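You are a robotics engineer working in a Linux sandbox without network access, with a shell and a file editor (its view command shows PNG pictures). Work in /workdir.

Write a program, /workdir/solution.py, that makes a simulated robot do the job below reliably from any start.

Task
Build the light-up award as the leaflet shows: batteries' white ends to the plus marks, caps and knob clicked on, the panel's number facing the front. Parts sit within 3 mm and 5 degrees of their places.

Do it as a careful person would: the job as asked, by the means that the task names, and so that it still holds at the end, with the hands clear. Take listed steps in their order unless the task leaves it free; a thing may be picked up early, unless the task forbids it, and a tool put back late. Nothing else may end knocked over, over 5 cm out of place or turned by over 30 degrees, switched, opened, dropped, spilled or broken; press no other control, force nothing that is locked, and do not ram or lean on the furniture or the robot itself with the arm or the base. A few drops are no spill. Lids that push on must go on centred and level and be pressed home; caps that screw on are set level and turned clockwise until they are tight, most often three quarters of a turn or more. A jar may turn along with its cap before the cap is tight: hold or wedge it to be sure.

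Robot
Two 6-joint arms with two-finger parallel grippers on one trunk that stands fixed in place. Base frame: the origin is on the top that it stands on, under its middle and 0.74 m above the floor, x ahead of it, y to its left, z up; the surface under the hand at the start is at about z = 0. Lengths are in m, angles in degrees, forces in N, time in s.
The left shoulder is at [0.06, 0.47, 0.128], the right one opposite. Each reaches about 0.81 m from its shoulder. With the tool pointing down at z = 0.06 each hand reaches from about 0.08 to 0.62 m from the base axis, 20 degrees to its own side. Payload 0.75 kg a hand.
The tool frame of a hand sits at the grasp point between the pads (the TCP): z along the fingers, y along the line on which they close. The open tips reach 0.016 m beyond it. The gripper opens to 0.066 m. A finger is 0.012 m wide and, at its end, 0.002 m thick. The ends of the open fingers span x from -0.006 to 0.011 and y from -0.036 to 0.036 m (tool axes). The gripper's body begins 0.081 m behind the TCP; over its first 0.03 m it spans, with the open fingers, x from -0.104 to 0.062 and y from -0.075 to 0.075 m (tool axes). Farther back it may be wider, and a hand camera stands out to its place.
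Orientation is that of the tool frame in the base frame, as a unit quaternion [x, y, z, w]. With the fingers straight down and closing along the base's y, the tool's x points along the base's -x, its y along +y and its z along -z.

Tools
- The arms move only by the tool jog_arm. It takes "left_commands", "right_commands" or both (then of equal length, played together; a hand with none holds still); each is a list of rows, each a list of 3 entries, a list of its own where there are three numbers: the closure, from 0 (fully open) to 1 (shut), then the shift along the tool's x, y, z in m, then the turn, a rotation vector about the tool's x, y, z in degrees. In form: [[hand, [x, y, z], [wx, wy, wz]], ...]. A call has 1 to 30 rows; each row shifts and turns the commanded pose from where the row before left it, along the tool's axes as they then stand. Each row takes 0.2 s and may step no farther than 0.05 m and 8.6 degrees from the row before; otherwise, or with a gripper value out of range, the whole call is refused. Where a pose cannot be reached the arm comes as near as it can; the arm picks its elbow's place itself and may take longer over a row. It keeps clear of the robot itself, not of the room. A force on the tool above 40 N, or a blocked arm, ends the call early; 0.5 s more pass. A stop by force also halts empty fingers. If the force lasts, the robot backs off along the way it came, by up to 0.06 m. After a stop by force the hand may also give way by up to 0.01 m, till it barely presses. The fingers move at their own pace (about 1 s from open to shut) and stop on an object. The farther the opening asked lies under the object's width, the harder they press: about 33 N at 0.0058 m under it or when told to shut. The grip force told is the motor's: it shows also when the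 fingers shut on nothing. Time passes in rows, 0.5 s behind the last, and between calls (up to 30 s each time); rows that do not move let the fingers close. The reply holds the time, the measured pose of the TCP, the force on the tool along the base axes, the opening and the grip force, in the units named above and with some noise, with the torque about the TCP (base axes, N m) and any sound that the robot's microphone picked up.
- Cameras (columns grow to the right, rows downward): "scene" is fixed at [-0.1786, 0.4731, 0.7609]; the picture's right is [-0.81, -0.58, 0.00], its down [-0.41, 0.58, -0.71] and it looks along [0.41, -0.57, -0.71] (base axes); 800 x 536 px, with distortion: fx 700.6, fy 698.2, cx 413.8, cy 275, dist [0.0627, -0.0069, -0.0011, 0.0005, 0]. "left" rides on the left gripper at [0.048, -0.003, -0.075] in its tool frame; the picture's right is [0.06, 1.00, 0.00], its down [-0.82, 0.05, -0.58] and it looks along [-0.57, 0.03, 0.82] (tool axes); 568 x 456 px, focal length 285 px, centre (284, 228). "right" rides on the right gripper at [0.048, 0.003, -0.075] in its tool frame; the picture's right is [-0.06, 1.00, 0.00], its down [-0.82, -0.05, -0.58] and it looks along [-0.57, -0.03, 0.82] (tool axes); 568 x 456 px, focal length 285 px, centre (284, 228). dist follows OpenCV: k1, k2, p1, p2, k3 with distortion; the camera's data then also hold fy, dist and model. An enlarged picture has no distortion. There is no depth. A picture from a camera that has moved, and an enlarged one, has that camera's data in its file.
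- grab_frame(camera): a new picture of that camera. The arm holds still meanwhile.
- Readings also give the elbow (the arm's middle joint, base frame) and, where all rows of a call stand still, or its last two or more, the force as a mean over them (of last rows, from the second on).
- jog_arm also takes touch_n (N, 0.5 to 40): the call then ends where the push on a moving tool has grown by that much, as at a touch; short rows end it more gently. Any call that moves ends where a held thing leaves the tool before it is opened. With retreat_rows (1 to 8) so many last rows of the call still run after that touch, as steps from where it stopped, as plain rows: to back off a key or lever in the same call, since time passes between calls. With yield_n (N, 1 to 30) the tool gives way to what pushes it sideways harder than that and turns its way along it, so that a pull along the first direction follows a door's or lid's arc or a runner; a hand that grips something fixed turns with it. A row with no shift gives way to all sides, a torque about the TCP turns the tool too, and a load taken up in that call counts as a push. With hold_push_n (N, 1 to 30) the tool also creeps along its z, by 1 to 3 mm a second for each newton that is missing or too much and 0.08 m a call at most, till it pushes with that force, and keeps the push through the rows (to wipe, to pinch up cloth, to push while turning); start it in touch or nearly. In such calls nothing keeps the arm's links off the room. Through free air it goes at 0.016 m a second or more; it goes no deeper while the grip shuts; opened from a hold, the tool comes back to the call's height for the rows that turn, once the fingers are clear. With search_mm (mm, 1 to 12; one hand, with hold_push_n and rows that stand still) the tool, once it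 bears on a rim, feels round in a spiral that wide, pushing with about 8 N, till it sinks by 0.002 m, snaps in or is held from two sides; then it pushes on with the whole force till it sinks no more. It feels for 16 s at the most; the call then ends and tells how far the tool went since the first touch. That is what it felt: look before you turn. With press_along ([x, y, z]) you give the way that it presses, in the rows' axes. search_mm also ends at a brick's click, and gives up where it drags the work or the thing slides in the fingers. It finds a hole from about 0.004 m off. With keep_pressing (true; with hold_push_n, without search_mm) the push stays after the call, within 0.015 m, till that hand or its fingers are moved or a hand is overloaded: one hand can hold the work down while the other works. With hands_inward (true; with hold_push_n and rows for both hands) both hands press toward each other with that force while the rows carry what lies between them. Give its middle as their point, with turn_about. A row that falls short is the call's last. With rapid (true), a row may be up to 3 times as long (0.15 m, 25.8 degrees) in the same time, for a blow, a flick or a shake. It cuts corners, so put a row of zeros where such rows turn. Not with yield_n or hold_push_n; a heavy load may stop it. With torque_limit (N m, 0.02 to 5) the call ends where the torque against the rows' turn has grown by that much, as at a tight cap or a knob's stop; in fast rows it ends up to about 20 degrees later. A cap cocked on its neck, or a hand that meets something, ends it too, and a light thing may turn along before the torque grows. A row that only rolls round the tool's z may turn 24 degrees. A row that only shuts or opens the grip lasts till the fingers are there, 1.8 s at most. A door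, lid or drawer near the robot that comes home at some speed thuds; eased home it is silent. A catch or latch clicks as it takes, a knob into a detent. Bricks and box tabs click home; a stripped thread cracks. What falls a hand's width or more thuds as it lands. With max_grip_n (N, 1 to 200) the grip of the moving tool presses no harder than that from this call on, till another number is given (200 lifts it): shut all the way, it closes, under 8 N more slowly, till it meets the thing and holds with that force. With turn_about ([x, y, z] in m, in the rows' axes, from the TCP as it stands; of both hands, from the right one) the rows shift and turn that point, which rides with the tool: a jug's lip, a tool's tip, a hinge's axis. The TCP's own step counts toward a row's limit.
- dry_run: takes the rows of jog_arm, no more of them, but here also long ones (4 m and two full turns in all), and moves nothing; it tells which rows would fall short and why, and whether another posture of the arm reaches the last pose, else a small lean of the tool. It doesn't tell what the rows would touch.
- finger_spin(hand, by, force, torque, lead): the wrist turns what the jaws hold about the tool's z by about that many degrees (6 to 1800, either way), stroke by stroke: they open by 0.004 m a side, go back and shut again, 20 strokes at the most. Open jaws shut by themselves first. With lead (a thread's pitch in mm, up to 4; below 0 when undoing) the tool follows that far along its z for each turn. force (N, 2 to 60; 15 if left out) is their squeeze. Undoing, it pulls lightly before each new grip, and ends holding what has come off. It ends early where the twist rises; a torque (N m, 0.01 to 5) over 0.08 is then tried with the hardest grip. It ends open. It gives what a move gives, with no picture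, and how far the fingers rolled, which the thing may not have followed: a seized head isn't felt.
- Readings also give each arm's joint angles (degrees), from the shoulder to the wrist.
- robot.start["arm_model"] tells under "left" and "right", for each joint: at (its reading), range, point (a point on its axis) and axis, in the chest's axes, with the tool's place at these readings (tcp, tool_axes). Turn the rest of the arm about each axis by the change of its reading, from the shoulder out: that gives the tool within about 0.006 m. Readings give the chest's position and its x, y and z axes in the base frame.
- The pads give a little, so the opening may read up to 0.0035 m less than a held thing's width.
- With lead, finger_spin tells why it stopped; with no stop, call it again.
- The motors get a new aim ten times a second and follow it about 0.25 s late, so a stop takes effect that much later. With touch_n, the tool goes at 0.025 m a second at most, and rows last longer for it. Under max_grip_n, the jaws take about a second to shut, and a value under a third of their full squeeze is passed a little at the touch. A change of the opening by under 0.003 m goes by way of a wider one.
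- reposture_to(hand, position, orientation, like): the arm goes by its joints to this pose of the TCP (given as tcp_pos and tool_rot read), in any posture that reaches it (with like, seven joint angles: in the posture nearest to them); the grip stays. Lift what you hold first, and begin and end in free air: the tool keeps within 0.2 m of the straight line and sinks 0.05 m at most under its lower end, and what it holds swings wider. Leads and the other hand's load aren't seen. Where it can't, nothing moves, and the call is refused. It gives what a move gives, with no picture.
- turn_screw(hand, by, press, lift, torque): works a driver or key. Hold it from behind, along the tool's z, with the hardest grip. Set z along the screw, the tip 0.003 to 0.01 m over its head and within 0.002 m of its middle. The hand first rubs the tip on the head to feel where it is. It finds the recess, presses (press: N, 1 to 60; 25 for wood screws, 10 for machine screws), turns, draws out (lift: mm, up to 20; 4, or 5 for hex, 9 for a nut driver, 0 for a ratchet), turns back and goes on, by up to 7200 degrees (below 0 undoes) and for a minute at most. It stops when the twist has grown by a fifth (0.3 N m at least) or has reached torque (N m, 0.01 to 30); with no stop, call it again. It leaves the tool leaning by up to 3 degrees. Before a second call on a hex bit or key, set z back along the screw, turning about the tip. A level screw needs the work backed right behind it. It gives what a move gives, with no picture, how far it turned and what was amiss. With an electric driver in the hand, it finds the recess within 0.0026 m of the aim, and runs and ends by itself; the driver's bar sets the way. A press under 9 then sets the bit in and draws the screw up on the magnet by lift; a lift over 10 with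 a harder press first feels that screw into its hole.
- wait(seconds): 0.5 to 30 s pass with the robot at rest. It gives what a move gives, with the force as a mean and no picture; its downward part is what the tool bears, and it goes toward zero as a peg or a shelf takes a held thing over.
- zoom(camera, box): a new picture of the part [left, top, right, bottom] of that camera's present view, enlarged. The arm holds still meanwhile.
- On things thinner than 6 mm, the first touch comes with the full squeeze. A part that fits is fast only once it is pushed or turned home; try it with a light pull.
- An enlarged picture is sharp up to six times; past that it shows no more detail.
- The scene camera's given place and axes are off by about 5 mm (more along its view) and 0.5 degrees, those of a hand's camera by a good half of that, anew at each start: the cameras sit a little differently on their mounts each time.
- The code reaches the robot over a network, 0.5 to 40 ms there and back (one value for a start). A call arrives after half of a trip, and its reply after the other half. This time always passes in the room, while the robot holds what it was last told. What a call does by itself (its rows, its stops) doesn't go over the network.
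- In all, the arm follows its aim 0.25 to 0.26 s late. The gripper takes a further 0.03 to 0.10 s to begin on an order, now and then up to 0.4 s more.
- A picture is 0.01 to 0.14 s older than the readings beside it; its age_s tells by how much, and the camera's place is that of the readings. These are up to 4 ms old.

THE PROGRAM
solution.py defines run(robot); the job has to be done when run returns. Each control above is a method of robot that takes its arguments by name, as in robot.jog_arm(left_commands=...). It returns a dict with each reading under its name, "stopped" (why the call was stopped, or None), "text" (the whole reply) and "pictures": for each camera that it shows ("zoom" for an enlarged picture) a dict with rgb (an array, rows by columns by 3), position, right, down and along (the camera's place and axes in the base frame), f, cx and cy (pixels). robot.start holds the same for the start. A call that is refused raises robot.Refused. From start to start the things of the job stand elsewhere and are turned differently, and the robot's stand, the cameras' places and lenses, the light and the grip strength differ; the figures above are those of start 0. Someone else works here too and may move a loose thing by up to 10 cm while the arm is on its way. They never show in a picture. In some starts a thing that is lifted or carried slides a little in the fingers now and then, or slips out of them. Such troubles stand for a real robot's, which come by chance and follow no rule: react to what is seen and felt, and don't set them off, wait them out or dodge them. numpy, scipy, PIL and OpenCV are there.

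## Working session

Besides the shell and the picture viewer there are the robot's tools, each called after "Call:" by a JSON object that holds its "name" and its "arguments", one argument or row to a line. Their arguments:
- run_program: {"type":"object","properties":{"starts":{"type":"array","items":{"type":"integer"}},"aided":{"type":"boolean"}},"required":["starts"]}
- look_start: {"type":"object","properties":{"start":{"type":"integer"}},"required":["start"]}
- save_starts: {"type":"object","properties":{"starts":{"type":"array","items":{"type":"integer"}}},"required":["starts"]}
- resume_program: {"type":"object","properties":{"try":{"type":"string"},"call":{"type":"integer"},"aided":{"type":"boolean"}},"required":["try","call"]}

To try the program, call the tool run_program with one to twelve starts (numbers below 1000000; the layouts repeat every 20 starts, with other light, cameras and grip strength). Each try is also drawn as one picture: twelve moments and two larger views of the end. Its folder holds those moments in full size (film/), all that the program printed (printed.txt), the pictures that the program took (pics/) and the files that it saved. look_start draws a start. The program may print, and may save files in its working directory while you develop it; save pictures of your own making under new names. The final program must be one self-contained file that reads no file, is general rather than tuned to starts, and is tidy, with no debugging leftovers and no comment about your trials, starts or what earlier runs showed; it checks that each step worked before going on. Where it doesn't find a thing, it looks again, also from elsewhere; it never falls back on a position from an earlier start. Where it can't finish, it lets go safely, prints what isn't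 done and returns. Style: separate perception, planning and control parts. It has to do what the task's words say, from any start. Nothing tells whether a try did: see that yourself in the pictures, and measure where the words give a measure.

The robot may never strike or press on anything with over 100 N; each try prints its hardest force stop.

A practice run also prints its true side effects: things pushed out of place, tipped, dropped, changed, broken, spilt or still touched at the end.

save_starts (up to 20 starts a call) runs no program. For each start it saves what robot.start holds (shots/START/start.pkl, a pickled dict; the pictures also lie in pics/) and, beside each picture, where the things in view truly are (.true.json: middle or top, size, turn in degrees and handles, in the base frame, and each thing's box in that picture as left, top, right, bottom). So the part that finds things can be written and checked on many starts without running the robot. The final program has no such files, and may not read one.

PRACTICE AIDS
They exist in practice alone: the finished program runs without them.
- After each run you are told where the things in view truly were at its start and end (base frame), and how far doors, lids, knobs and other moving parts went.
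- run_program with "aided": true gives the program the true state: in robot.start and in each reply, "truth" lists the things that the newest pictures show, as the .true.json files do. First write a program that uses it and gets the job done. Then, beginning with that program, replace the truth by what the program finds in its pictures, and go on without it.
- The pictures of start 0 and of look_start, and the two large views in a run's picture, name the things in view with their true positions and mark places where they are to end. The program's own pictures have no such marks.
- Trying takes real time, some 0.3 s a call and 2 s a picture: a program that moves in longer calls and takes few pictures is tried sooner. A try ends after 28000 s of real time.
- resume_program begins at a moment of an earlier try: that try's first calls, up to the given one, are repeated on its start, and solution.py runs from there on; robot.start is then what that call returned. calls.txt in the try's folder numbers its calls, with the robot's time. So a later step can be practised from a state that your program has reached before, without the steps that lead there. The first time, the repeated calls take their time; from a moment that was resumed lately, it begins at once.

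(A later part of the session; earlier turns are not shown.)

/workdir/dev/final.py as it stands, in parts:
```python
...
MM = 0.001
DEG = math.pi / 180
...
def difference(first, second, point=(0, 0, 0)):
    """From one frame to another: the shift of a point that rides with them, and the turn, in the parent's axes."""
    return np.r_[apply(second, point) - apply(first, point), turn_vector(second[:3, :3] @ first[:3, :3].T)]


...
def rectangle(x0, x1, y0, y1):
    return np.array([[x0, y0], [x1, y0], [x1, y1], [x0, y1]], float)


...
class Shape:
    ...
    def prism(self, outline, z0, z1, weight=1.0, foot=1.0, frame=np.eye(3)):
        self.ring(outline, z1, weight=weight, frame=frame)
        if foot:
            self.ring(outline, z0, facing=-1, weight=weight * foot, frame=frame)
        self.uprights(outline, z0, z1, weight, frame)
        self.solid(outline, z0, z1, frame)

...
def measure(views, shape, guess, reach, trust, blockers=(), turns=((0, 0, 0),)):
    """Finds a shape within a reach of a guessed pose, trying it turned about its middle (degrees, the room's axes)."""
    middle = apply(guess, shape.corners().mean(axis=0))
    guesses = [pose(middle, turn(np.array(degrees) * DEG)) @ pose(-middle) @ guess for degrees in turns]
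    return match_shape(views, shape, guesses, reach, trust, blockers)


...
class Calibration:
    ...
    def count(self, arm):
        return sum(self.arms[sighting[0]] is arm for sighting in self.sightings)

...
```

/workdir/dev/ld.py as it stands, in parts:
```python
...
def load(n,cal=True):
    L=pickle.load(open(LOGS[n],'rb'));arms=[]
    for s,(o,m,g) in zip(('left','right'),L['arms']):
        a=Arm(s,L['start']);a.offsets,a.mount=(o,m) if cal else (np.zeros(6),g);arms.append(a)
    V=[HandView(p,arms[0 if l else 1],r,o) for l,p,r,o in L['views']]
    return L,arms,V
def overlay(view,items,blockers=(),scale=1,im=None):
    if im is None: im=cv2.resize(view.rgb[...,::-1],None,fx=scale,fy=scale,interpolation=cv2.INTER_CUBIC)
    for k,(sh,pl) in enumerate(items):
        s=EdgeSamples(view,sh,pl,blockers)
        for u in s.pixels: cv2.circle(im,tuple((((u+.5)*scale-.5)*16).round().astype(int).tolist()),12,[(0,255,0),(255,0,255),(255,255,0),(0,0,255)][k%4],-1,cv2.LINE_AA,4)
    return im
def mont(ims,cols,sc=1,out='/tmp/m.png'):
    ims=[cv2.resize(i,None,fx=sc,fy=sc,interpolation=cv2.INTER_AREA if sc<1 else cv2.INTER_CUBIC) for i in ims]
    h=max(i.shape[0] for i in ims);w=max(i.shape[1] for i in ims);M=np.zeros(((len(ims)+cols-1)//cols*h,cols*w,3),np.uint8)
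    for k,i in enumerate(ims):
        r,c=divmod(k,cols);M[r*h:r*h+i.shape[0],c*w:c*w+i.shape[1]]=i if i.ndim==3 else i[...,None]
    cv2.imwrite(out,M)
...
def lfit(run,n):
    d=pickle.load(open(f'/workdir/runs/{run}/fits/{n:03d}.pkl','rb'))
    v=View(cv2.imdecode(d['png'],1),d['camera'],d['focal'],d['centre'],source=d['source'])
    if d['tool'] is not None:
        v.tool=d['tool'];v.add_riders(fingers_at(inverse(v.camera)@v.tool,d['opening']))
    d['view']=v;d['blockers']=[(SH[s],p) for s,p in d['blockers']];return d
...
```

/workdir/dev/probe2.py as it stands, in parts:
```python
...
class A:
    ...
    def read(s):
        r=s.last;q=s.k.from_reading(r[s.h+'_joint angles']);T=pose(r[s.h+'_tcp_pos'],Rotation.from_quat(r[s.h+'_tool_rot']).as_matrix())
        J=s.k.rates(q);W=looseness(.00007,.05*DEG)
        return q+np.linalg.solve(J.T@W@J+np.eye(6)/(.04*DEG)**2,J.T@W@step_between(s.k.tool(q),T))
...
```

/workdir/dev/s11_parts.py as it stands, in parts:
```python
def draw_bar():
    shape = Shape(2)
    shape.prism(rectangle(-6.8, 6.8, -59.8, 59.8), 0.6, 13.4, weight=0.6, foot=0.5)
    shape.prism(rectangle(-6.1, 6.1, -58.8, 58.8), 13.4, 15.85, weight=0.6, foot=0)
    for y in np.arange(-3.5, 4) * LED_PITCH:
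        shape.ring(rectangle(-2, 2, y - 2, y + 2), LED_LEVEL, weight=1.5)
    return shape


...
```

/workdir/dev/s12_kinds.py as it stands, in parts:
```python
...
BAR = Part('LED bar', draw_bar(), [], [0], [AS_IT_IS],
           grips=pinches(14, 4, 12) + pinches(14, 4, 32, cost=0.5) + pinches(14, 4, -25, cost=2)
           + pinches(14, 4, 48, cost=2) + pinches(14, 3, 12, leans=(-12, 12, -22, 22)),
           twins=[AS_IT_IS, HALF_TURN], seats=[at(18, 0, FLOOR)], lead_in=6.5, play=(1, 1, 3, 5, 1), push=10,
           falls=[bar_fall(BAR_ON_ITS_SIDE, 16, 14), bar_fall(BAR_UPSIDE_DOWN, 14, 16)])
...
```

```bash
cd /workdir/dev && cat s40_hand.py dbg.py ld.py mk.sh
```

```text
# ======================================================================================================================
# Control: one soft arm with its gripper and camera
# ======================================================================================================================

class Setback(Exception):
    """A step did not go as planned; the job looks again and repeats it."""


def tolerance(shift, tilt, frame=AS_IT_IS):
    """Scales a pose error to shares of so many millimetres along a frame's axes, and so many degrees about them."""
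    limits = np.r_[np.broadcast_to(shift, 3) * MM, np.broadcast_to(tilt, 3) * DEG]
    return np.kron(np.eye(2), frame[:3, :3].T) / limits[:, None]


class Hand:
    """Moves an arm in true poses: it keeps track of the command and of the joints' friction."""

    PLAY = np.array([0.3, 2.1, 0.7, 0.4, 0.55, 0.4]) * DEG          # a turning joint trails its command by half of this
    SLACK = np.array([0.1, 0.8, 0.2, 0.12, 0.16, 0.12]) * DEG       # half of what a command surely has to make up
    SCATTER = np.array([0.04, 0.13, 0.1, 0.1, 0.12, 0.12]) * DEG    # a nudged joint sticks and slips by about this
    DROOP = np.array([0, 0.3, 0.2, 0, 0, 0]) * DEG
    STIFFNESS = np.array([90, 430, 400, 80, 73, 20])                # N m / rad
    SHOULDER_FRICTION = 1.7                                         # N m, as it shows in the force reading
    FINE_JOINTS = (0, 3, 4, 5)                                      # shoulder and elbow move in larger jerks
    TOUCH = 4.0                                                     # N
    ENTERED = 2.5 * MM                                              # a part so far below a rim is surely past it

    def __init__(self, robot, side):
        self.robot, self.side = robot, side
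        self.arm = Arm(side, robot.start)
        self.partner, self.snaps = None, 0
        self.take(robot.start)
        self.command, self.way, self.lost = self.reading.copy(), np.zeros(6), False
        self.closure = 0.0
        self.lens = View.of(robot.start['pictures'][side])
        self.given_mount = inverse(self.arm.tool(self.reading)) @ self.lens.camera
        self.arm.mount = self.given_mount.copy()
        self.held, self.hold = None, None       # the thing in the fingers, and its pose in the tool's frame
        self.grip, self.taken_at = None, None   # how it was taken, and where the tool then stood

    # ---- readings

    def take(self, reply):
        """Keeps a reply's readings; joints and pose, each rounded, together give finer joint angles."""
        tool = pose(reply[f'{self.side}_tcp_pos'], Rotation.from_quat(reply[f'{self.side}_tool_rot']).as_matrix())
        self.reading = self.arm.refined(self.arm.from_reading(reply[f'{self.side}_joint angles']), tool,
                                        looseness(0.07 * MM, 0.05 * DEG))
        self.width = reply[f'{self.side}_width']
        self.force = np.array(reply.get(f'{self.side}_mean force', reply[f'{self.side}_force']))

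    @property
    def joints(self):
        return self.reading + self.arm.offsets

    @property
    def tool(self):
        return self.arm.tool(self.joints)

    @property
    def bearing(self):
        """The force with which the tool bears down on something, beyond what the shoulder's friction explains."""
        lever = self.arm.rates(self.joints)[:3, 1]
        return (-lever @ self.force - self.SHOULDER_FRICTION) / max(abs(lever[2]), 0.1)

    def body(self):
        points, _, tool = self.arm.chain(self.joints)
        links = [(LINK, pose(start, turn_onto(Z_AXIS, end - start))) for start, end in (points[1:3], points[2:4])]
        return [(HAND, tool)] + fingers_at(tool, self.width) + links

    def load(self):
        return [(self.held.kind.shape, self.tool @ self.hold)] if self.held else []

    # ---- pictures

    def look(self, box=None):
        if box is None:
            picture = self.robot.grab_frame(camera=self.side)['pictures'][self.side]
        else:
            picture = self.robot.zoom(camera=self.side, box=box)['pictures']['zoom']
        self.reading = self.arm.refined(self.reading, camera_pose(picture) @ inverse(self.given_mount),
                                        looseness(0.01 * MM, 0.005 * DEG))
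        return HandView(picture, self.arm, self.reading, self.width)

    def look_at(self, points, margin):
        """A picture of some points and a margin around them, enlarged as far as they allow."""
        self.lens.camera, size = self.tool @ self.arm.mount, self.lens.size
        pixels, border = self.lens.project(points), margin / self.lens.pixel_size(points.mean(axis=0))
        low, high = np.clip([pixels.min(axis=0) - border, pixels.max(axis=0) + border], 0, size)
        share = max(((high - low) / size).max(), 1 / 6)
        if share > 0.85:
            return self.look()
        corner = np.clip((low + high - share * size) / 2, 0, (1 - share) * size)
        return self.look([int(value) for value in (*corner, *(corner + share * size))])

    def share_seen(self, tool, points, screens):
        """How many of some points the camera would show from a tool pose."""
        self.lens.camera = tool @ self.arm.mount
        hidden = self.lens.hidden(points, fingers_at(tool, self.width) + screens)
        return (self.lens.frames(self.lens.project(points), 12) & ~hidden).mean()

    # ---- moves

    def send(self, commands, rest=1, **options):
        """Plays a list of commanded postures as rows, then so many rows that stand still."""
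        rows, tool = [], self.arm.tool(self.command)
        for joints in commands:
            goal = self.arm.tool(joints)
            step = step_between(tool, goal)
            count = math.ceil(max(np.linalg.norm(step[:3]) / 0.045, np.linalg.norm(step[3:]) / (8.4 * DEG), 1e-6))
            for part in [blend(tool, goal, (index + 1) / count) for index in range(count)]:
                step = step_between(tool, part)
                rows.append([self.closure, step[:3].tolist(), (step[3:] / DEG).tolist()])
                tool = part
            self.command = joints
        rows += [[self.closure, [0, 0, 0], [0, 0, 0]]] * rest
        for first in range(0, len(rows), 30):
            reply = self.robot.jog_arm(**{f'{self.side}_commands': rows[first:first + 30]}, **options)
            self.take(reply)
            self.partner.take(reply)        # an arm that stands still creeps toward its command
            self.snaps += any(sound in str(reply.get('heard')) for sound in ('snap', 'click'))
            trouble = reply['stopped'] or next((text for name, text in reply.items() if 'out of reach' in name), None)
            if trouble:
                self.command, self.way, self.lost = self.reading.copy(), np.zeros(6), True
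            if trouble and commands:
                raise Setback(f'the {self.side} arm stopped: {trouble}')

    def follow(self, *legs):
        """Runs along lists of postures, pausing between them, each joint commanded ahead by what friction takes."""
        commands, before = [], self.joints
        for leg in legs:
            for joints in leg:
                self.way = np.where(np.abs(joints - before) > 0.05 * DEG, np.sign(joints - before), self.way)
                commands.append(joints - self.arm.offsets - self.DROOP + 0.45 * self.way * self.PLAY)
                before = joints
            commands.append(commands[-1])
        self.send(commands)
        if self.bearing < 2:
            self.command = self.command + (0.9 if self.lost else 0.2) * (self.joints - before)
            self.lost = False

    def slide(self, goal):
        path = straight_path(self.arm, self.joints, goal)
        if path is None:
            raise Setback(f'the {self.side} arm cannot reach its goal')
        self.follow(path)

    def rise(self, height):
        self.slide(raised(self.tool, height))

    def nudge(self, change):
        """Turns joints by small amounts. One that turns back is first taken through most of its friction; the others,
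        but for the shoulder, have the strain taken off, so that their friction holds them where they are."""
        way = np.where(np.abs(change) > 0.01 * DEG, np.sign(change), self.way * np.eye(6)[1])
        slack, self.way = (way - self.way) * self.SLACK, way
        self.send([self.command + change + slack], rest=2)

    def miss(self, goal, point, height=0.0):
        """How far a point on the tool is from standing a height above its place in a goal, and how each joint changes
        that. Above is meant along the shoulder's arc, so that the shoulder alone can bring it down on the goal."""
        rates, up = self.arm.rates(self.joints, point), np.eye(6)[2]
        slant = np.eye(6) - np.outer(rates[:, 1] / rates[2, 1] - up, up)
        return slant @ difference(self.tool, goal, point) + up * height, slant @ rates

    def height_over(self, goal, point):
        return -difference(self.tool, goal, point)[2]

    def correct(self, goal, point, scale, height=0.0, joints=range(6)):
        """Nudges as few of some joints as will do to bring the miss down."""
        error, rates = (scale @ value for value in self.miss(goal, point, height))
        sets = [np.isin(range(6), chosen) for count in range(1, 7) for chosen in itertools.combinations(joints, count)]
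        changes = [np.linalg.lstsq(rates * used, error, rcond=1e-6)[0] * used for used in sets]
        left = [np.sum((error - rates @ change) ** 2) + 0.5 * np.sum((rates * self.SCATTER * used) ** 2)
                for used, change in zip(sets, changes)]
        least = min(self.arm.leeway(self.joints), -4 * DEG)
        barred = [self.arm.leeway(self.joints + change) < least for change in changes]
        self.nudge(changes[np.lexsort([left, barred])[0]])

    def home_in(self, goal, point, scale, height=0.0, joints=range(6)):
        for _ in range(3):
            if np.linalg.norm(scale @ self.miss(goal, point, height)[0]) > 1 and self.bearing < self.TOUCH:
                self.correct(goal, point, scale, height, joints)

    def aim(self, goal, point, scale, height):
        """Goes to a height above a goal, and corrects what it misses it by."""
        self.slide(raised(goal, height + 1 * MM))
        self.home_in(goal, point, scale, height)

    def sink(self, left):
        """Lowers the tool by the shoulder alone, by a safe share of the way that is left."""
        step = np.clip(0.6 * left, 1.5 * MM, 4 * MM) if self.bearing < 1.5 else 1 * MM
        self.nudge(np.eye(6)[1] * step / -self.arm.rates(self.joints)[2, 1])

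    def sink_to(self, goal, point, height):
        """Sinks until the tool is no higher than that above a goal, or is held up; gives the height that it reached."""
        for _ in range(15):
            if self.height_over(goal, point) > height and self.bearing < self.TOUCH:
                self.sink(self.height_over(goal, point) - height)
        return self.height_over(goal, point)

    def feel_in(self, goal, point, play, rounds=50):
        """Brings a held part into the opening that it meets at a goal. It sinks while it is lined up, is aimed anew
        while it is not, and never bears hard on the rim. False if it stays out."""
        for count in range(rounds):
            height = self.height_over(goal, point)
            if height < -self.ENTERED:
                return True
            allowed = 0.6 + 0.5 * count / rounds + max(height / self.ENTERED - 1, 0)
            if height < -0.6 * self.ENTERED or np.linalg.norm(play @ self.miss(goal, point)[0]) < allowed:
                if self.bearing > 1.4 * self.TOUCH:
                    break
                self.sink(height + self.ENTERED)
            elif self.bearing > self.TOUCH:
                self.ease_off()
            else:
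                self.correct(goal, point, play, joints=self.FINE_JOINTS)
        return False

    def push_down(self, force, floor):
        """Moves the tool straight down, though not below a floor, until it bears with a force, or with a light one once
        something has snapped. True if something has."""
        snaps = self.snaps
        for _ in range(40):
            if self.snaps > snaps:
                force = min(force, 2 * self.TOUCH)
            if self.bearing >= force or self.tool[2, 3] < floor:
                break
            rates = self.arm.rates(self.joints)
            if self.bearing < self.TOUCH:
                change = np.linalg.solve(rates, np.eye(6)[2] * -3 * MM)
            else:
                change = -rates[2] * min(force + 2 - self.bearing, 8) / self.STIFFNESS
            self.send([self.command + change], rest=2)
        self.ease_off()
        return self.snaps > snaps

    def ease_off(self):
        for _ in range(3):
            if self.bearing > self.TOUCH:
                self.send([self.command + self.arm.rates(self.joints)[2] * self.bearing / self.STIFFNESS], rest=2)

    # ---- the gripper

    def open_to(self, width):
        self.held = None
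        self.closure = float(np.clip(1 - width / FULL_OPENING, 0, 1))
        self.send([], rest=2)

    def shut(self):
        self.closure = 1.0
        self.send([], rest=3)

    def still_holds(self):
        self.send([], rest=3)
        return self.width > 3 * MM


# ---- development wrapper (not part of the final program)
import pickle,os,time,json,base64
np.set_printoptions(precision=2,suppress=True,linewidth=200)
_log=open('log.txt','w',buffering=1);_S=dict(calls=0,pic=0,job=None)
def L(*a): print('[%d]'%_S['calls'],*a,file=_log)
class _R:
    def __init__(s,r): s.r=r;s.start=r.start;s.Refused=r.Refused
    def __getattr__(s,n):
        def f(**k):
            _S['calls']+=1;rep=getattr(s.r,n)(**k)
            new=set(rep)-_S.setdefault('keys',set(rep));_S['keys']|=new
            for x in new:
                if 'times' not in x and 'allow' not in x: L('NEWKEY',x,str(rep[x])[:200])
            if rep['stopped']: L('STOPPED',rep['stopped'])
            for x in rep:
                if 'sound' in x or 'heard' in x: L('SOUND',rep[x])
            _S['truth']=rep.get('truth')
            return rep
        return f
def _wrap(o,name,after=None,before=None):
    g=o is None;f=globals()[name] if g else getattr(o,name)
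    def w(*a,**k):
        if before: before(*a,**k)
        r=f(*a,**k)
        if after: after(r,*a,**k)
        return r
    globals().__setitem__(name,w) if g else setattr(o,name,w)
def _name(shape): return 'rod' if shape is ROD.shape else next((k.name.split()[-1] for k in ORDER+(BASE_KIND,STAND,LEAFLET) if k.shape is shape),'pin%d'%PIN_SHAPES.index(shape) if shape in PIN_SHAPES else '?')
def _fit(fit,views,*a,**k):
    for view in views: _fit1(fit,view,*a,**k)
def _fit1(fit,view,shape,guess,reach,trust,blockers=(),*a,**k):
    _S['pic']+=1;d=difference(guess,fit.place)
    L('  fit#%d %s sup %.2f n %d d'%(_S['pic'],_name(shape),fit.support,fit.count),np.r_[d[:3]/MM,d[3:]/DEG].round(1),'sd',(fit.spread()[:3]/MM))
    im=view.rgb[...,::-1].copy()
    for u in EdgeSamples(view,shape,fit.place,blockers).pixels: cv2.circle(im,tuple((u*16).round().astype(int).tolist()),12,(0,255,0),-1,cv2.LINE_AA,4)
    os.makedirs('fits',exist_ok=True);cv2.imwrite('fits/%03d.jpg'%_S['pic'],im)
    pickle.dump(dict(png=cv2.imencode('.png',view.rgb)[1],camera=view.camera,focal=view.focal,centre=view.centre,tool=getattr(view,'tool',None),opening=getattr(view,'opening',None),source=view.source,shape=_name(shape),guess=guess,place=fit.place,trust=trust,reach=reach,
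        blockers=[(_name(s) if _name(s)!='?' else 'hand' if s is HAND else 'link' if s is LINK else 'f1' if s is FINGERS[1] else 'f-1',p) for s,p in blockers]),open('fits/%03d.pkl'%_S['pic'],'wb'))
_wrap(None,'measure',_fit)
_wrap(None,'match_lying',lambda f,v,k,g,reach,doubts,bl:reach==13*MM and (_fit1(f,v,k.shape,g[0],reach,upright_trust(g[0],*doubts),bl),L('  UP %.2f'%f.place[2,2])))
_ci=Chart.__init__
def _chart(c,bench,views,*a,**k):
    _ci(c,bench,views,*a,**k)
    if _S['calls']!=_S.get('charted') or len(views)>16:
        pickle.dump(dict(views=[(cv2.imencode('.png',v.rgb)[1],v.camera,v.focal,v.centre,v.source,v.tool,v.opening) for v in views],casts=bench.casts,args=(a,k),things=[(t.place,t.seat,t.sure) for t in [bench.base,bench.leaflet,bench.stand]+bench.parts]),open('chart_%d.pkl'%_S['calls'],'wb')) if _S.get('installing') else 0
    _S['charted']=_S['calls']
Chart.__init__=_chart
_wrap(Scout,'review',before=lambda s:L('REVIEW'))
def _sent(r,h,*a,**k):
    x=''
    if h.held: x=' part %s'%(apply(inverse(_S['gauge'].base if _S.get('gauge') and _S['gauge'].hand is h else _S['job'].bench.base.place),(h.tool@h.hold)[:3,3])/MM).round(1)
    L('   ',h.side[0],_S.get('what',''),(h.tool[:3,3]/MM).round(1),'b %.1f w %.1f'%(h.bearing,h.width/MM)+x);_S.setdefault('hist',[]).append((_S['calls'],h.side,_S.get('what'),h.command.copy(),h.reading.copy(),h.force,h.bearing))
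_wrap(Hand,'send',_sent)
for _n in('follow','correct','sink','ease_off','push_down','open_to','shut','still_holds'): _wrap(Hand,_n,before=lambda *a,_n=_n,**k:_S.update(what=_n))
_U=np.r_[[MM]*3,[DEG]*3]
_wrap(Hand,'aim',lambda r,h,g,p,t,height=0,**k:L('  aimed',h.miss(g,p,height)[0]/_U))
_wrap(Hand,'feel_in',lambda r,h,g,p,*a:L('FEEL',r,_S['calls']-_S['c0'],h.miss(g,p)[0]/_U),lambda *a:_S.update(c0=_S['calls']))
_wrap(Builder,'approach',lambda r,b,h,g,a:L('APPROACH',r,'left %.1f'%((h.height_over(g.entry(),g.foot())+g.kind.lead_in)/MM)))
_wrap(Builder,'press',before=lambda *a:L('PRESS'))
_wrap(Builder,'set_down',before=lambda *a:L('SETDOWN'))
_wrap(Onlooker,'watch',lambda r,g,*a:L('  SEEN',r is not None and step_between(g.base@g.seat,g.carrier()@r)/_U))
_wrap(None,'led_glow',lambda r,*a:r==r and L('  glow %.3f'%r))
_wrap(Gauge,'__init__',lambda r,g,*a:_S.update(gauge=g))
def _rel(r,g,*a,**k):
    p=inverse(g.base)@g.hand.tool@g.hand.hold;L('  REL',(p[:3,3]/MM).round(2),(turn_vector(p[:3,:3]@rot_z(-round(heading(p[:3,0])/math.pi)*math.pi))/DEG).round(1))
_wrap(Gauge,'sight_base',lambda r,g:g.hand.held and _rel(r,g))
_wrap(None,'weigh_up',lambda r,h:L('  hold',(h.hold[:3,3]/MM),'up',h.hold[:2,2]/DEG))
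for _c in(Gauge,Onlooker): _wrap(_c,'sight_part',lambda r,g:L('CHECK',g.kind.name,None if r is None else difference(g.aimed,r,g.kind.middle)/_U))
_wrap(Builder,'choose',lambda r,*a:(lambda t,p:L('PICK',t.kind.name,p.arm.side,'final' if p.final else 'STOP','tilt %.0f cost %.1f'%(angle_between((p.start@p.grip.closing)[:3,2],-Z_AXIS)/DEG,p.cost),t.place[:3,3]/MM))(*r))
_wrap(Gauge,'find_part',lambda r,g,v,k,s:k is not g.kind and L('INSIDE',k.name,None if r is None else difference(s,r,k.middle)/_U))
_wrap(Scout,'search',lambda r,s,t:L('FOUND',t.kind.name,t.place[:3,3]/MM,'up %.2f'%t.place[2,2]),lambda s,t:L('SEARCH',t.kind.name))
_wrap(Calibration,'solve',lambda r,c:L('cal',len(c.sightings),'rms %.2f'%np.sqrt((c.errors(c.unknowns)[27:]**2).mean()),c.base[:3,3]/MM))
_wrap(Scout,'survey',lambda r,s:[L('at',t.kind.name,None if t.place is None else (t.place[:3,3]/MM).round()) for t in [s.bench.leaflet]+s.bench.parts])
_wrap(Setback,'__init__',lambda r,s,*a:L('SETBACK',*a))
def _snap(b,kind,seat):
    L('INSTALL',kind.name,seat[:3,3]/MM,'cpu %.0f'%time.process_time());B=b.bench;_S['gauge']=None;_S['installing']=1
    pickle.dump(dict(calls=_S['calls'],casts=B.casts,things=[(t.place,t.seat,t.sure) for t in [B.base,B.leaflet,B.stand]+B.parts],start=_S['start'],
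        hands=[(h.arm.offsets,h.arm.mount,{k:getattr(h,k) for k in('reading','command','way','lost','closure','given_mount','width','force')}) for h in b.crew.hands]),open('snap_%d.pkl'%_S['calls'],'wb'))
_wrap(Builder,'advance',before=_snap)
_init=Builder.__init__
def _restore(b,robot):
    path=robot.start['time']>1
    if path: d=pickle.loads(base64.b64decode(_SNAP));robot.start=d['start']
    _S['start']={k:v for k,v in robot.start.items() if k!='truth'}
    _init(b,robot);_S['job']=b
    if path:
        B=b.bench;B.casts=d['casts'];_S['calls']=d['calls']
        for t,(p,s,*u) in zip([B.base,B.leaflet,B.stand]+B.parts,d['things']): t.place,t.seat,t.sure=p,s,(u+[p is not None])[0]
        b.scout.survey=lambda:True
        for h,(o,m,x) in zip(b.crew.hands,d['hands']): h.arm.offsets,h.arm.mount=o,m;h.__dict__.update(x)
Builder.__init__=_restore
_run=run
def run(robot):
    try: _run(_R(robot))
    except Exception:
        import traceback;L(traceback.format_exc());print(traceback.format_exc()[-400:])
    pickle.dump(_S.get('hist'),open('hist.pkl','wb'))
    L('END calls',_S['calls'])
    L('END cpu %.0f'%time.process_time())
import pickle,glob,time
for f in('s00_head','s05_kin','s10_kit','s11_parts','s12_kinds','s20_fit','s22_find','s25_cal','s30_plan'): exec(open(f'/workdir/dev/{f}.py').read())
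np.set_printoptions(precision=2,suppress=True,linewidth=200)
LOGS={int(p.split('start')[1].split('/')[0]):p for p in sorted(glob.glob('/workdir/runs/00[89]_start*/log.pkl'))}
def load(n,cal=True):
    L=pickle.load(open(LOGS[n],'rb'));arms=[]
    for s,(o,m,g) in zip(('left','right'),L['arms']):
        a=Arm(s,L['start']);a.offsets,a.mount=(o,m) if cal else (np.zeros(6),g);arms.append(a)
    V=[HandView(p,arms[0 if l else 1],r,o) for l,p,r,o in L['views']]
    return L,arms,V
def overlay(view,items,blockers=(),scale=1,im=None):
    if im is None: im=cv2.resize(view.rgb[...,::-1],None,fx=scale,fy=scale,interpolation=cv2.INTER_CUBIC)
    for k,(sh,pl) in enumerate(items):
        s=EdgeSamples(view,sh,pl,blockers)
        for u in s.pixels: cv2.circle(im,tuple((((u+.5)*scale-.5)*16).round().astype(int).tolist()),12,[(0,255,0),(255,0,255),(255,255,0),(0,0,255)][k%4],-1,cv2.LINE_AA,4)
    return im
def mont(ims,cols,sc=1,out='/tmp/m.png'):
    ims=[cv2.resize(i,None,fx=sc,fy=sc,interpolation=cv2.INTER_AREA if sc<1 else cv2.INTER_CUBIC) for i in ims]
    h=max(i.shape[0] for i in ims);w=max(i.shape[1] for i in ims);M=np.zeros(((len(ims)+cols-1)//cols*h,cols*w,3),np.uint8)
    for k,i in enumerate(ims):
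        r,c=divmod(k,cols);M[r*h:r*h+i.shape[0],c*w:c*w+i.shape[1]]=i if i.ndim==3 else i[...,None]
    cv2.imwrite(out,M)
def truth_guesses(L):
    tb=[t for t in L['truth'] if t['name']=='light kit board'][0]['centre'];d=L['base'][:3,3]-[tb[0]-.02,tb[1],.015]
    out=[]
    for t in L['truth']:
        c=np.array(t['centre'])+d;y=t['yaw']*DEG+math.pi/2;n=t['name']
        if n=='led bar': out.append((n,BAR,[pose(c,rot_z(y)@rot_y(r))@pose([0,0,-.008]) for r in((0,) if t['tilt']<45 else (math.pi/2,-math.pi/2))]))
        if n=='teal battery': out.append((n,BATTERY,[pose(c,rot_z(y+r)) for r in(0,math.pi)]))
        if n=='slotted cover': out.append((n,COVER,[pose(c-[0,0,.011],rot_z(y+r)) for r in(0,math.pi)]))
        if n=='dome cap': out.append((n,CAP,[pose(c-[0,0,.007])]))
        if n=='dimmer knob': out.append((n,KNOB,[pose(c-[0,0,.008])]))
        if n=='light base': out.append((n,BASE_KIND,[L['base']]))
        if n=='light-up award leaflet': out.append((n,LEAFLET,[pose([*c[:2],0],rot_z(y))@pose([-.0965,0,0])]))
        if n=='engraved panel': out.append(('stand',STAND,[pose([*c[:2],.015])]))
    return out
SH=dict(rod=ROD.shape,bar=BAR.shape,battery=BATTERY.shape,cover=COVER.shape,cap=CAP.shape,knob=KNOB.shape,panel=PANEL.shape,base=BASE,stand=STAND.shape,leaflet=LEAFLET.shape,hand=HAND,link=LINK,f1=FINGERS[1]);SH['f-1']=FINGERS[-1];SH.update({'pin%d'%i:p for i,p in enumerate(PIN_SHAPES)})
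def lfit(run,n):
    d=pickle.load(open(f'/workdir/runs/{run}/fits/{n:03d}.pkl','rb'))
    v=View(cv2.imdecode(d['png'],1),d['camera'],d['focal'],d['centre'],source=d['source'])
    if d['tool'] is not None:
        v.tool=d['tool'];v.add_riders(fingers_at(inverse(v.camera)@v.tool,d['opening']))
    d['view']=v;d['blockers']=[(SH[s],p) for s,p in d['blockers']];return d
def crop(im,view,pts,scale,m=15):
    u=view.project(pts)*scale;a=np.maximum(u.min(0)-m*scale,0).astype(int);b=(u.max(0)+m*scale).astype(int);return im[a[1]:b[1],a[0]:b[0]]
for f in('s32_grasp','s40_hand','s50_crew','s55_gauge','s60_job'): exec(open(f'/workdir/dev/{f}.py').read())
def lsnap(run,call):
    d=pickle.load(open(f'/workdir/runs/{run}/snap_{call}.pkl','rb'))
    class R: start=d['start']
    b=Builder(R());B=b.bench;B.casts=d['casts']
    for t,(p,s,u) in zip([B.base,B.leaflet,B.stand]+B.parts,d['things']): t.place,t.seat,t.sure=p,s,u
    for h,(o,m,x) in zip(b.crew.hands,d['hands']): h.arm.offsets,h.arm.mount=o,m;h.__dict__.update(x)
    b.H={h[0]:h for h in pickle.load(open(f'/workdir/runs/{run}/hist.pkl','rb'))}
    return b
#!/bin/bash
# ./mk.sh [final] | ./mk.sh [snap=path] [extra.py ...]
cd /workdir/dev
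cat s[0-9][0-9]_*.py > final.py
if [ "$1" = final ]; then cp final.py ../solution.py; else
  cat final.py dbg.py > ../solution.py
  for a in "$@"; do
    case $a in snap=*) echo "_SNAP='$(base64 -w0 /workdir/runs/${a#snap=})'" >> ../solution.py;; *) cat $a >> ../solution.py;; esac
  done
fi
cd .. && python -c "import solution" && wc -l dev/final.py; rm -rf __pycache__ log.txt
```

```bash
cd /workdir && mkdir -p dev/old4 && cp dev/s??_*.py dev/dbg.py dev/ld.py dev/old4/ && ls shots | head -50 | tr '\n' ' ' && python - <<'E'
import json,glob,math
import numpy as np
for d in sorted(glob.glob('shots/*'),key=lambda s:int(s.split('/')[1])):
    T={}
    for f in glob.glob(d+'/**/*.true.json',recursive=True):
        j=json.load(open(f)); j=j['things'] if isinstance(j,dict) and 'things' in j else j
        for t in j: T.setdefault(t['name'],t)
    b=T.get('light kit board');p=T.get('engraved panel');s=T.get('light base')
    f=lambda t: None if t is None else (np.round(t.get('centre',t.get('top')),4).tolist(),t.get('yaw'))
    print(d,f(b),f(s),f(p), None if not(b and p) else np.round(np.array(p['centre'])-b['centre'],4))
E
```

```text
0 1 10 11 12 13 14 15 16 17 18 19 2 3 4 5 6 7 8 9 shots/0 ([0.277, 0.0, 0.019], -90.0) ([0.257, 0.0, 0.038], -90.0) ([0.392, 0.25, 0.082], -90.0) [0.115 0.25  0.063]
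shots/1 ([0.377, -0.1, 0.019], -90.0) ([0.357, -0.1, 0.038], -90.0) ([0.492, 0.15, 0.082], -90.0) [0.115 0.25  0.063]
shots/2 ([0.277, 0.0, 0.019], -90.0) ([0.257, 0.0, 0.038], -90.0) ([0.392, 0.25, 0.082], -90.0) [0.115 0.25  0.063]
shots/3 ([0.277, 0.0, 0.019], -90.0) ([0.257, 0.0, 0.038], -90.0) ([0.392, 0.25, 0.082], -90.0) [0.115 0.25  0.063]
shots/4 ([0.277, 0.0, 0.019], -90.0) ([0.257, 0.0, 0.038], -90.0) ([0.392, 0.25, 0.082], -90.0) [0.115 0.25  0.063]
shots/5 None None ([0.392, 0.25, 0.082], -90.0) None
shots/6 ([0.377, -0.1, 0.019], -90.0) ([0.357, -0.1, 0.038], -90.0) ([0.492, 0.15, 0.082], -90.0) [0.115 0.25  0.063]
shots/7 ([0.277, 0.0, 0.019], -90.0) ([0.257, 0.0, 0.038], -90.0) ([0.392, 0.25, 0.082], -90.0) [0.115 0.25  0.063]
shots/8 ([0.377, 0.0, 0.019], -90.0) ([0.357, 0.0, 0.038], -90.0) ([0.492, 0.25, 0.082], -90.0) [0.115 0.25  0.063]
shots/9 ([0.377, 0.1, 0.019], -90.0) ([0.357, 0.1, 0.038], -90.0) ([0.492, 0.35, 0.082], -90.0) [0.115 0.25  0.063]
shots/10 ([0.377, -0.1, 0.019], -90.0) ([0.357, -0.1, 0.038], -90.0) ([0.492, 0.15, 0.082], -90.0) [0.115 0.25  0.063]
shots/11 ([0.377, -0.1, 0.019], -90.0) ([0.357, -0.1, 0.038], -90.0) ([0.492, 0.15, 0.082], -90.0) [0.115 0.25  0.063]
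shots/12 ([0.327, 0.1, 0.019], -90.0) ([0.307, 0.1, 0.038], -90.0) ([0.442, 0.35, 0.082], -90.0) [0.115 0.25  0.063]
shots/13 None None ([0.442, 0.35, 0.082], -90.0) None
shots/14 ([0.377, -0.1, 0.019], -90.0) ([0.357, -0.1, 0.038], -90.0) ([0.492, 0.15, 0.082], -90.0) [0.115 0.25  0.063]
shots/15 ([0.277, 0.0, 0.019], -90.0) ([0.257, 0.0, 0.038], -90.0) ([0.392, 0.25, 0.082], -90.0) [0.115 0.25  0.063]
shots/16 ([0.327, -0.1, 0.019], -90.0) ([0.307, -0.1, 0.038], -90.0) ([0.442, 0.15, 0.082], -90.0) [0.115 0.25  0.063]
shots/17 ([0.277, 0.0, 0.019], -90.0) ([0.257, 0.0, 0.038], -90.0) ([0.392, 0.25, 0.082], -90.0) [0.115 0.25  0.063]
shots/18 ([0.377, -0.1, 0.019], -90.0) ([0.357, -0.1, 0.038], -90.0) ([0.492, 0.15, 0.082], -90.0) [0.115 0.25  0.063]
shots/19 ([0.277, 0.0, 0.019], -90.0) ([0.257, 0.0, 0.038], -90.0) ([0.392, 0.25, 0.082], -90.0) [0.115 0.25  0.063]
```

```bash
cd /workdir/dev && ls ../runs | grep ^036 && grep -n "fit#\|SETBACK\|PICK\|INSTALL" ../runs/036*183*/log.txt | cut -c1-170 | head -70
```

```text
036_start183
036_start184
036_start185
036_start186
036_start187
036_start188
036_start189
036_start190
036_start191
036_start192
036_start193
036_start194
53:[84]   fit#1 rod sup 0.62 n 177 d [-0.7 -1.5 -0.2 -0.3 -1.1 -0.1] sd [0.81 0.27 1.09]
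56:[84]   fit#2 rod sup 0.94 n 151 d [-0.2 -1.  -2.7  0.7 -0.1 -0. ] sd [0.26 0.94 1.66]
58:[84]   fit#3 rod sup 0.83 n 187 d [-1.  -0.6 -1.5 -0.1 -0.  -0.1] sd [0.59 0.49 1.53]
69:[84] INSTALL LED bar [18.  0.  6.] cpu 45
70:[84] PICK LED bar left final tilt 35 cost 4.6 [369.43  64.53  15.  ]
73:[88]   fit#4 bar sup 0.73 n 256 d [ 0.1 -0.2 -0.   0.5 -0.4 -0.2] sd [0.17 0.42 0.24]
83:[96]   fit#5 bar sup 0.26 n 244 d [-0.2  1.5  0.7 -2.   0.1  0.3] sd [0.2  0.25 0.14]
84:[97]   fit#6 bar sup 0.40 n 44 d [ 0.3  6.2  1.8 28.3 -3.8  0.3] sd [0.61 0.92 0.26]
85:[97] SETBACK the LED bar does not sit in the fingers as it should
99:[108] INSTALL LED bar [18.  0.  6.] cpu 54
107:[119]   fit#7 rod sup 0.82 n 187 d [-0.3  0.4 -2.1 -0.3  0.6  0.1] sd [0.46 0.21 1.02]
110:[119] PICK LED bar left final tilt 35 cost 4.6 [373.92  59.64  15.  ]
113:[122]   fit#8 bar sup 0.51 n 253 d [ 0.2  1.7 -0.   0.9  0.1  0.3] sd [0.2  0.5  0.34]
115:[122] SETBACK it is no longer where it was seen
116:[122] INSTALL LED bar [18.  0.  6.] cpu 63
124:[134]   fit#9 rod sup 1.00 n 177 d [-0.6  0.   0.6 -0.1 -2.1 -0.1] sd [0.21 0.24 1.03]
127:[134] PICK LED bar left final tilt 35 cost 6.1 [374.56  60.06  15.  ]
130:[138]   fit#10 bar sup 0.53 n 253 d [-0.6  1.6  0.1  1.   0.2  0. ] sd [0.19 0.47 0.3 ]
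132:[138] SETBACK it is no longer where it was seen
133:[138] INSTALL LED bar [18.  0.  6.] cpu 76
141:[149]   fit#11 rod sup 0.79 n 177 d [-0.1 -0.  -0.8  0.3  0.  -0.1] sd [0.41 0.22 0.97]
144:[149] PICK LED bar left final tilt 35 cost 7.6 [373.37  59.86  15.  ]
147:[152]   fit#12 bar sup 0.48 n 253 d [ 0.4  1.7  0.1  1.   0.1 -0.2] sd [0.2  0.51 0.37]
149:[152] SETBACK it is no longer where it was seen
150:[152] INSTALL LED bar [18.  0.  6.] cpu 91
158:[162]   fit#13 rod sup 0.79 n 177 d [-2.4  4.9 -0.5  0.  -0.1 -0.1] sd [0.41 0.22 0.9 ]
161:[162] PICK LED bar left final tilt 35 cost 9.1 [375.58  55.34  15.  ]
164:[165]   fit#14 bar sup 0.54 n 238 d [-1.3  6.4  0.6  1.2 -0.8 -0.1] sd [0.23 0.52 0.31]
166:[165] SETBACK it is no longer where it was seen
167:[165] INSTALL LED bar [18.  0.  6.] cpu 112
175:[175]   fit#15 rod sup 0.78 n 177 d [ 0.3 -0.1 -1.  -0.1 -0.1  0.2] sd [0.36 0.21 0.9 ]
178:[175] PICK LED bar left final tilt 35 cost 10.6 [373.7   59.96  15.  ]
181:[178]   fit#16 bar sup 0.56 n 253 d [ 0.3  1.3 -0.   0.9 -0.3  0.3] sd [0.2  0.48 0.29]
189:[184]   fit#17 bar sup 0.26 n 243 d [-0.3  1.1  1.3 -2.7  0.4  0.6] sd [0.2  0.25 0.15]
190:[185]   fit#18 bar sup 0.43 n 43 d [ 0.6  6.   3.7 28.3 -3.5  0.3] sd [0.49 0.69 0.23]
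191:[185] SETBACK the LED bar does not sit in the fingers as it should
204:[195] INSTALL LED bar [18.  0.  6.] cpu 135
234:[245]   fit#19 rod sup 0.80 n 187 d [-0.3  0.3  0.1 -0.1 -0.4  0.1] sd [0.54 0.56 1.7 ]
237:[245] PICK LED bar left final tilt 35 cost 12.1 [374.33  59.04  15.  ]
241:[251]   fit#20 bar sup 0.20 n 260 d [ 6.7 -8.8  1.4 -0.2  0.3  2.6] sd [0.36 1.75 1.12]
243:[251] SETBACK it is no longer where it was seen
244:[251] INSTALL LED bar [18.  0.  6.] cpu 167
252:[261]   fit#21 rod sup 0.87 n 187 d [-0.3  0.   0.5 -0.  -2.1 -0. ] sd [0.89 0.4  1.11]
255:[261]   fit#22 rod sup 0.81 n 187 d [ 0.3 -0.2 -2.1 -0.4  0.6 -0.4] sd [0.68 1.19 1.83]
258:[261] PICK LED bar right final tilt 42 cost 10.5 [376.08   2.6   15.  ]
262:[267]   fit#23 bar sup 0.89 n 260 d [ 0.5 -2.5  0.7 -0.4  0.1 -0.3] sd [0.14 0.31 0.17]
271:[274]   fit#24 bar sup 0.65 n 246 d [ 0.4  1.   0.   0.3 -0.5  0.2] sd [0.13 0.45 0.15]
272:[275]   fit#25 bar sup 0.68 n 41 d [  1.2  -4.2  -2.6 -22.5   2.4   1.1] sd [0.13 2.38 0.3 ]
275:[278]   fit#26 bar sup 0.66 n 246 d [-0.  -0.8 -1.4 -1.8  0.2  0. ] sd [0.13 0.51 0.19]
276:[279]   fit#27 bar sup 0.62 n 246 d [-0.2 -0.9 -0.6 -1.1  0.2  0.2] sd [0.09 0.33 0.14]
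278:[280]   fit#28 base sup 0.90 n 514 d [-0.4  0.5  0.3  0.   0.1  0.1] sd [0.05 0.08 0.07]
287:[287]   fit#29 bar sup 0.57 n 246 d [ 0.1 -3.7  1.6  2.3 -0.9  0. ] sd [0.19 0.71 0.2 ]
288:[288]   fit#30 bar sup 0.65 n 13 d [  0.5   0.1  -0.  -19.3   0.1   0.5] sd [0.69 1.16 0.07]
290:[289]   fit#31 base sup 0.88 n 351 d [-0.1  0.5 -0.1  0.1  0.  -0. ] sd [0.07 0.08 0.08]
318:[313] SETBACK it has slid too far in the fingers
331:[324] INSTALL LED bar [18.  0.  6.] cpu 186
340:[337]   fit#32 rod sup 0.79 n 177 d [ 0.2  0.4 -2.  -0.3  0.6  0.2] sd [0.41 0.18 0.81]
343:[337] PICK LED bar left final tilt 35 cost 13.6 [378.   5.  15.]
346:[340]   fit#33 bar sup 0.54 n 251 d [ 0.2  2.2  0.4  1.1 -0.1  0.4] sd [0.22 0.48 0.28]
348:[340] SETBACK it is no longer where it was seen
349:[340] INSTALL LED bar [18.  0.  6.] cpu 211
357:[350]   fit#34 rod sup 0.96 n 177 d [-0.2 -0.  -1.  -0.2 -1.7  0. ] sd [0.15 0.35 1.16]
360:[350] PICK LED bar right STOP tilt 35 cost 15.0 [378.49   6.27  15.  ]
364:[356]   fit#35 bar sup 0.79 n 260 d [-0.6 -3.3  0.9 -0.6 -0.5  0.1] sd [0.17 0.42 0.26]
373:[363]   fit#36 bar sup 0.70 n 249 d [ 0.6 -0.8 -1.  -1.2  0.2 -0.3] sd [0.15 0.62 0.21]
374:[364]   fit#37 bar sup 0.63 n 251 d [ 0.5 -1.3 -0.7 -1.2  0.1 -0.2] sd [0.12 0.57 0.2 ]
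386:[372] SETBACK fitting the LED bar did not work
```

```bash
cd /workdir/dev && python - <<'E'
def sub(f,a,b,n=1):
    s=open(f).read(); assert s.count(a)>=1,(f,a); open(f,'w').write(s.replace(a,b) if n==0 else s.replace(a,b,n))
sub('s11_parts.py','''    shape.prism(rectangle(-6.8, 6.8, -59.8, 59.8), 0.6, 13.4, weight=0.6, foot=0.5)
    shape.prism(rectangle(-6.1, 6.1, -58.8, 58.8), 13.4, 15.85, weight=0.6, foot=0)
''','''    shape.prism(rectangle(-6.85, 6.85, -59.8, 59.8), 0.4, 13.8, weight=0.8, foot=0.5)
    shape.prism(rectangle(-5.4, 5.4, -58, 58), 14, 15.6, weight=0.25, foot=0)
''')
E
cat > t100.py <<'E'
exec(open('ld.py').read())
ims=[]
for n in (5,8,10,17,24,29):
    d=lfit('036_start183',n);v=d['view']
    fit=measure([v],BAR.shape,d['guess'],d['reach'],d['trust'],d['blockers'])
    print(n,'%.2f'%fit.support,int(fit.count),difference(d['guess'],fit.place)/np.r_[[MM]*3,[DEG]*3], 'sat %.2f'%(v.rgb.min(axis=2)>=250).mean())
    ims.append(overlay(v,[(BAR.shape,fit.place)]))
mont(ims,3)
E
python t100.py
```

```text
5 0.29 230 [-0.65  0.82  1.38 -3.07  0.55  0.02] sat 0.12
8 0.43 234 [ 0.07  0.88 -0.61  0.58 -0.01  0.29] sat 0.26
10 0.45 235 [-0.69  0.68 -0.34  0.45 -0.15 -0.04] sat 0.25
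17 0.27 231 [-0.44  0.3   1.15 -3.14  0.4   0.4 ] sat 0.25
24 0.61 229 [ 0.46  1.93 -0.42  0.45  0.23  0.17] sat 0.00
29 0.55 232 [ 0.1   1.08  1.18  1.63 -0.46  0.3 ] sat 0.03
```

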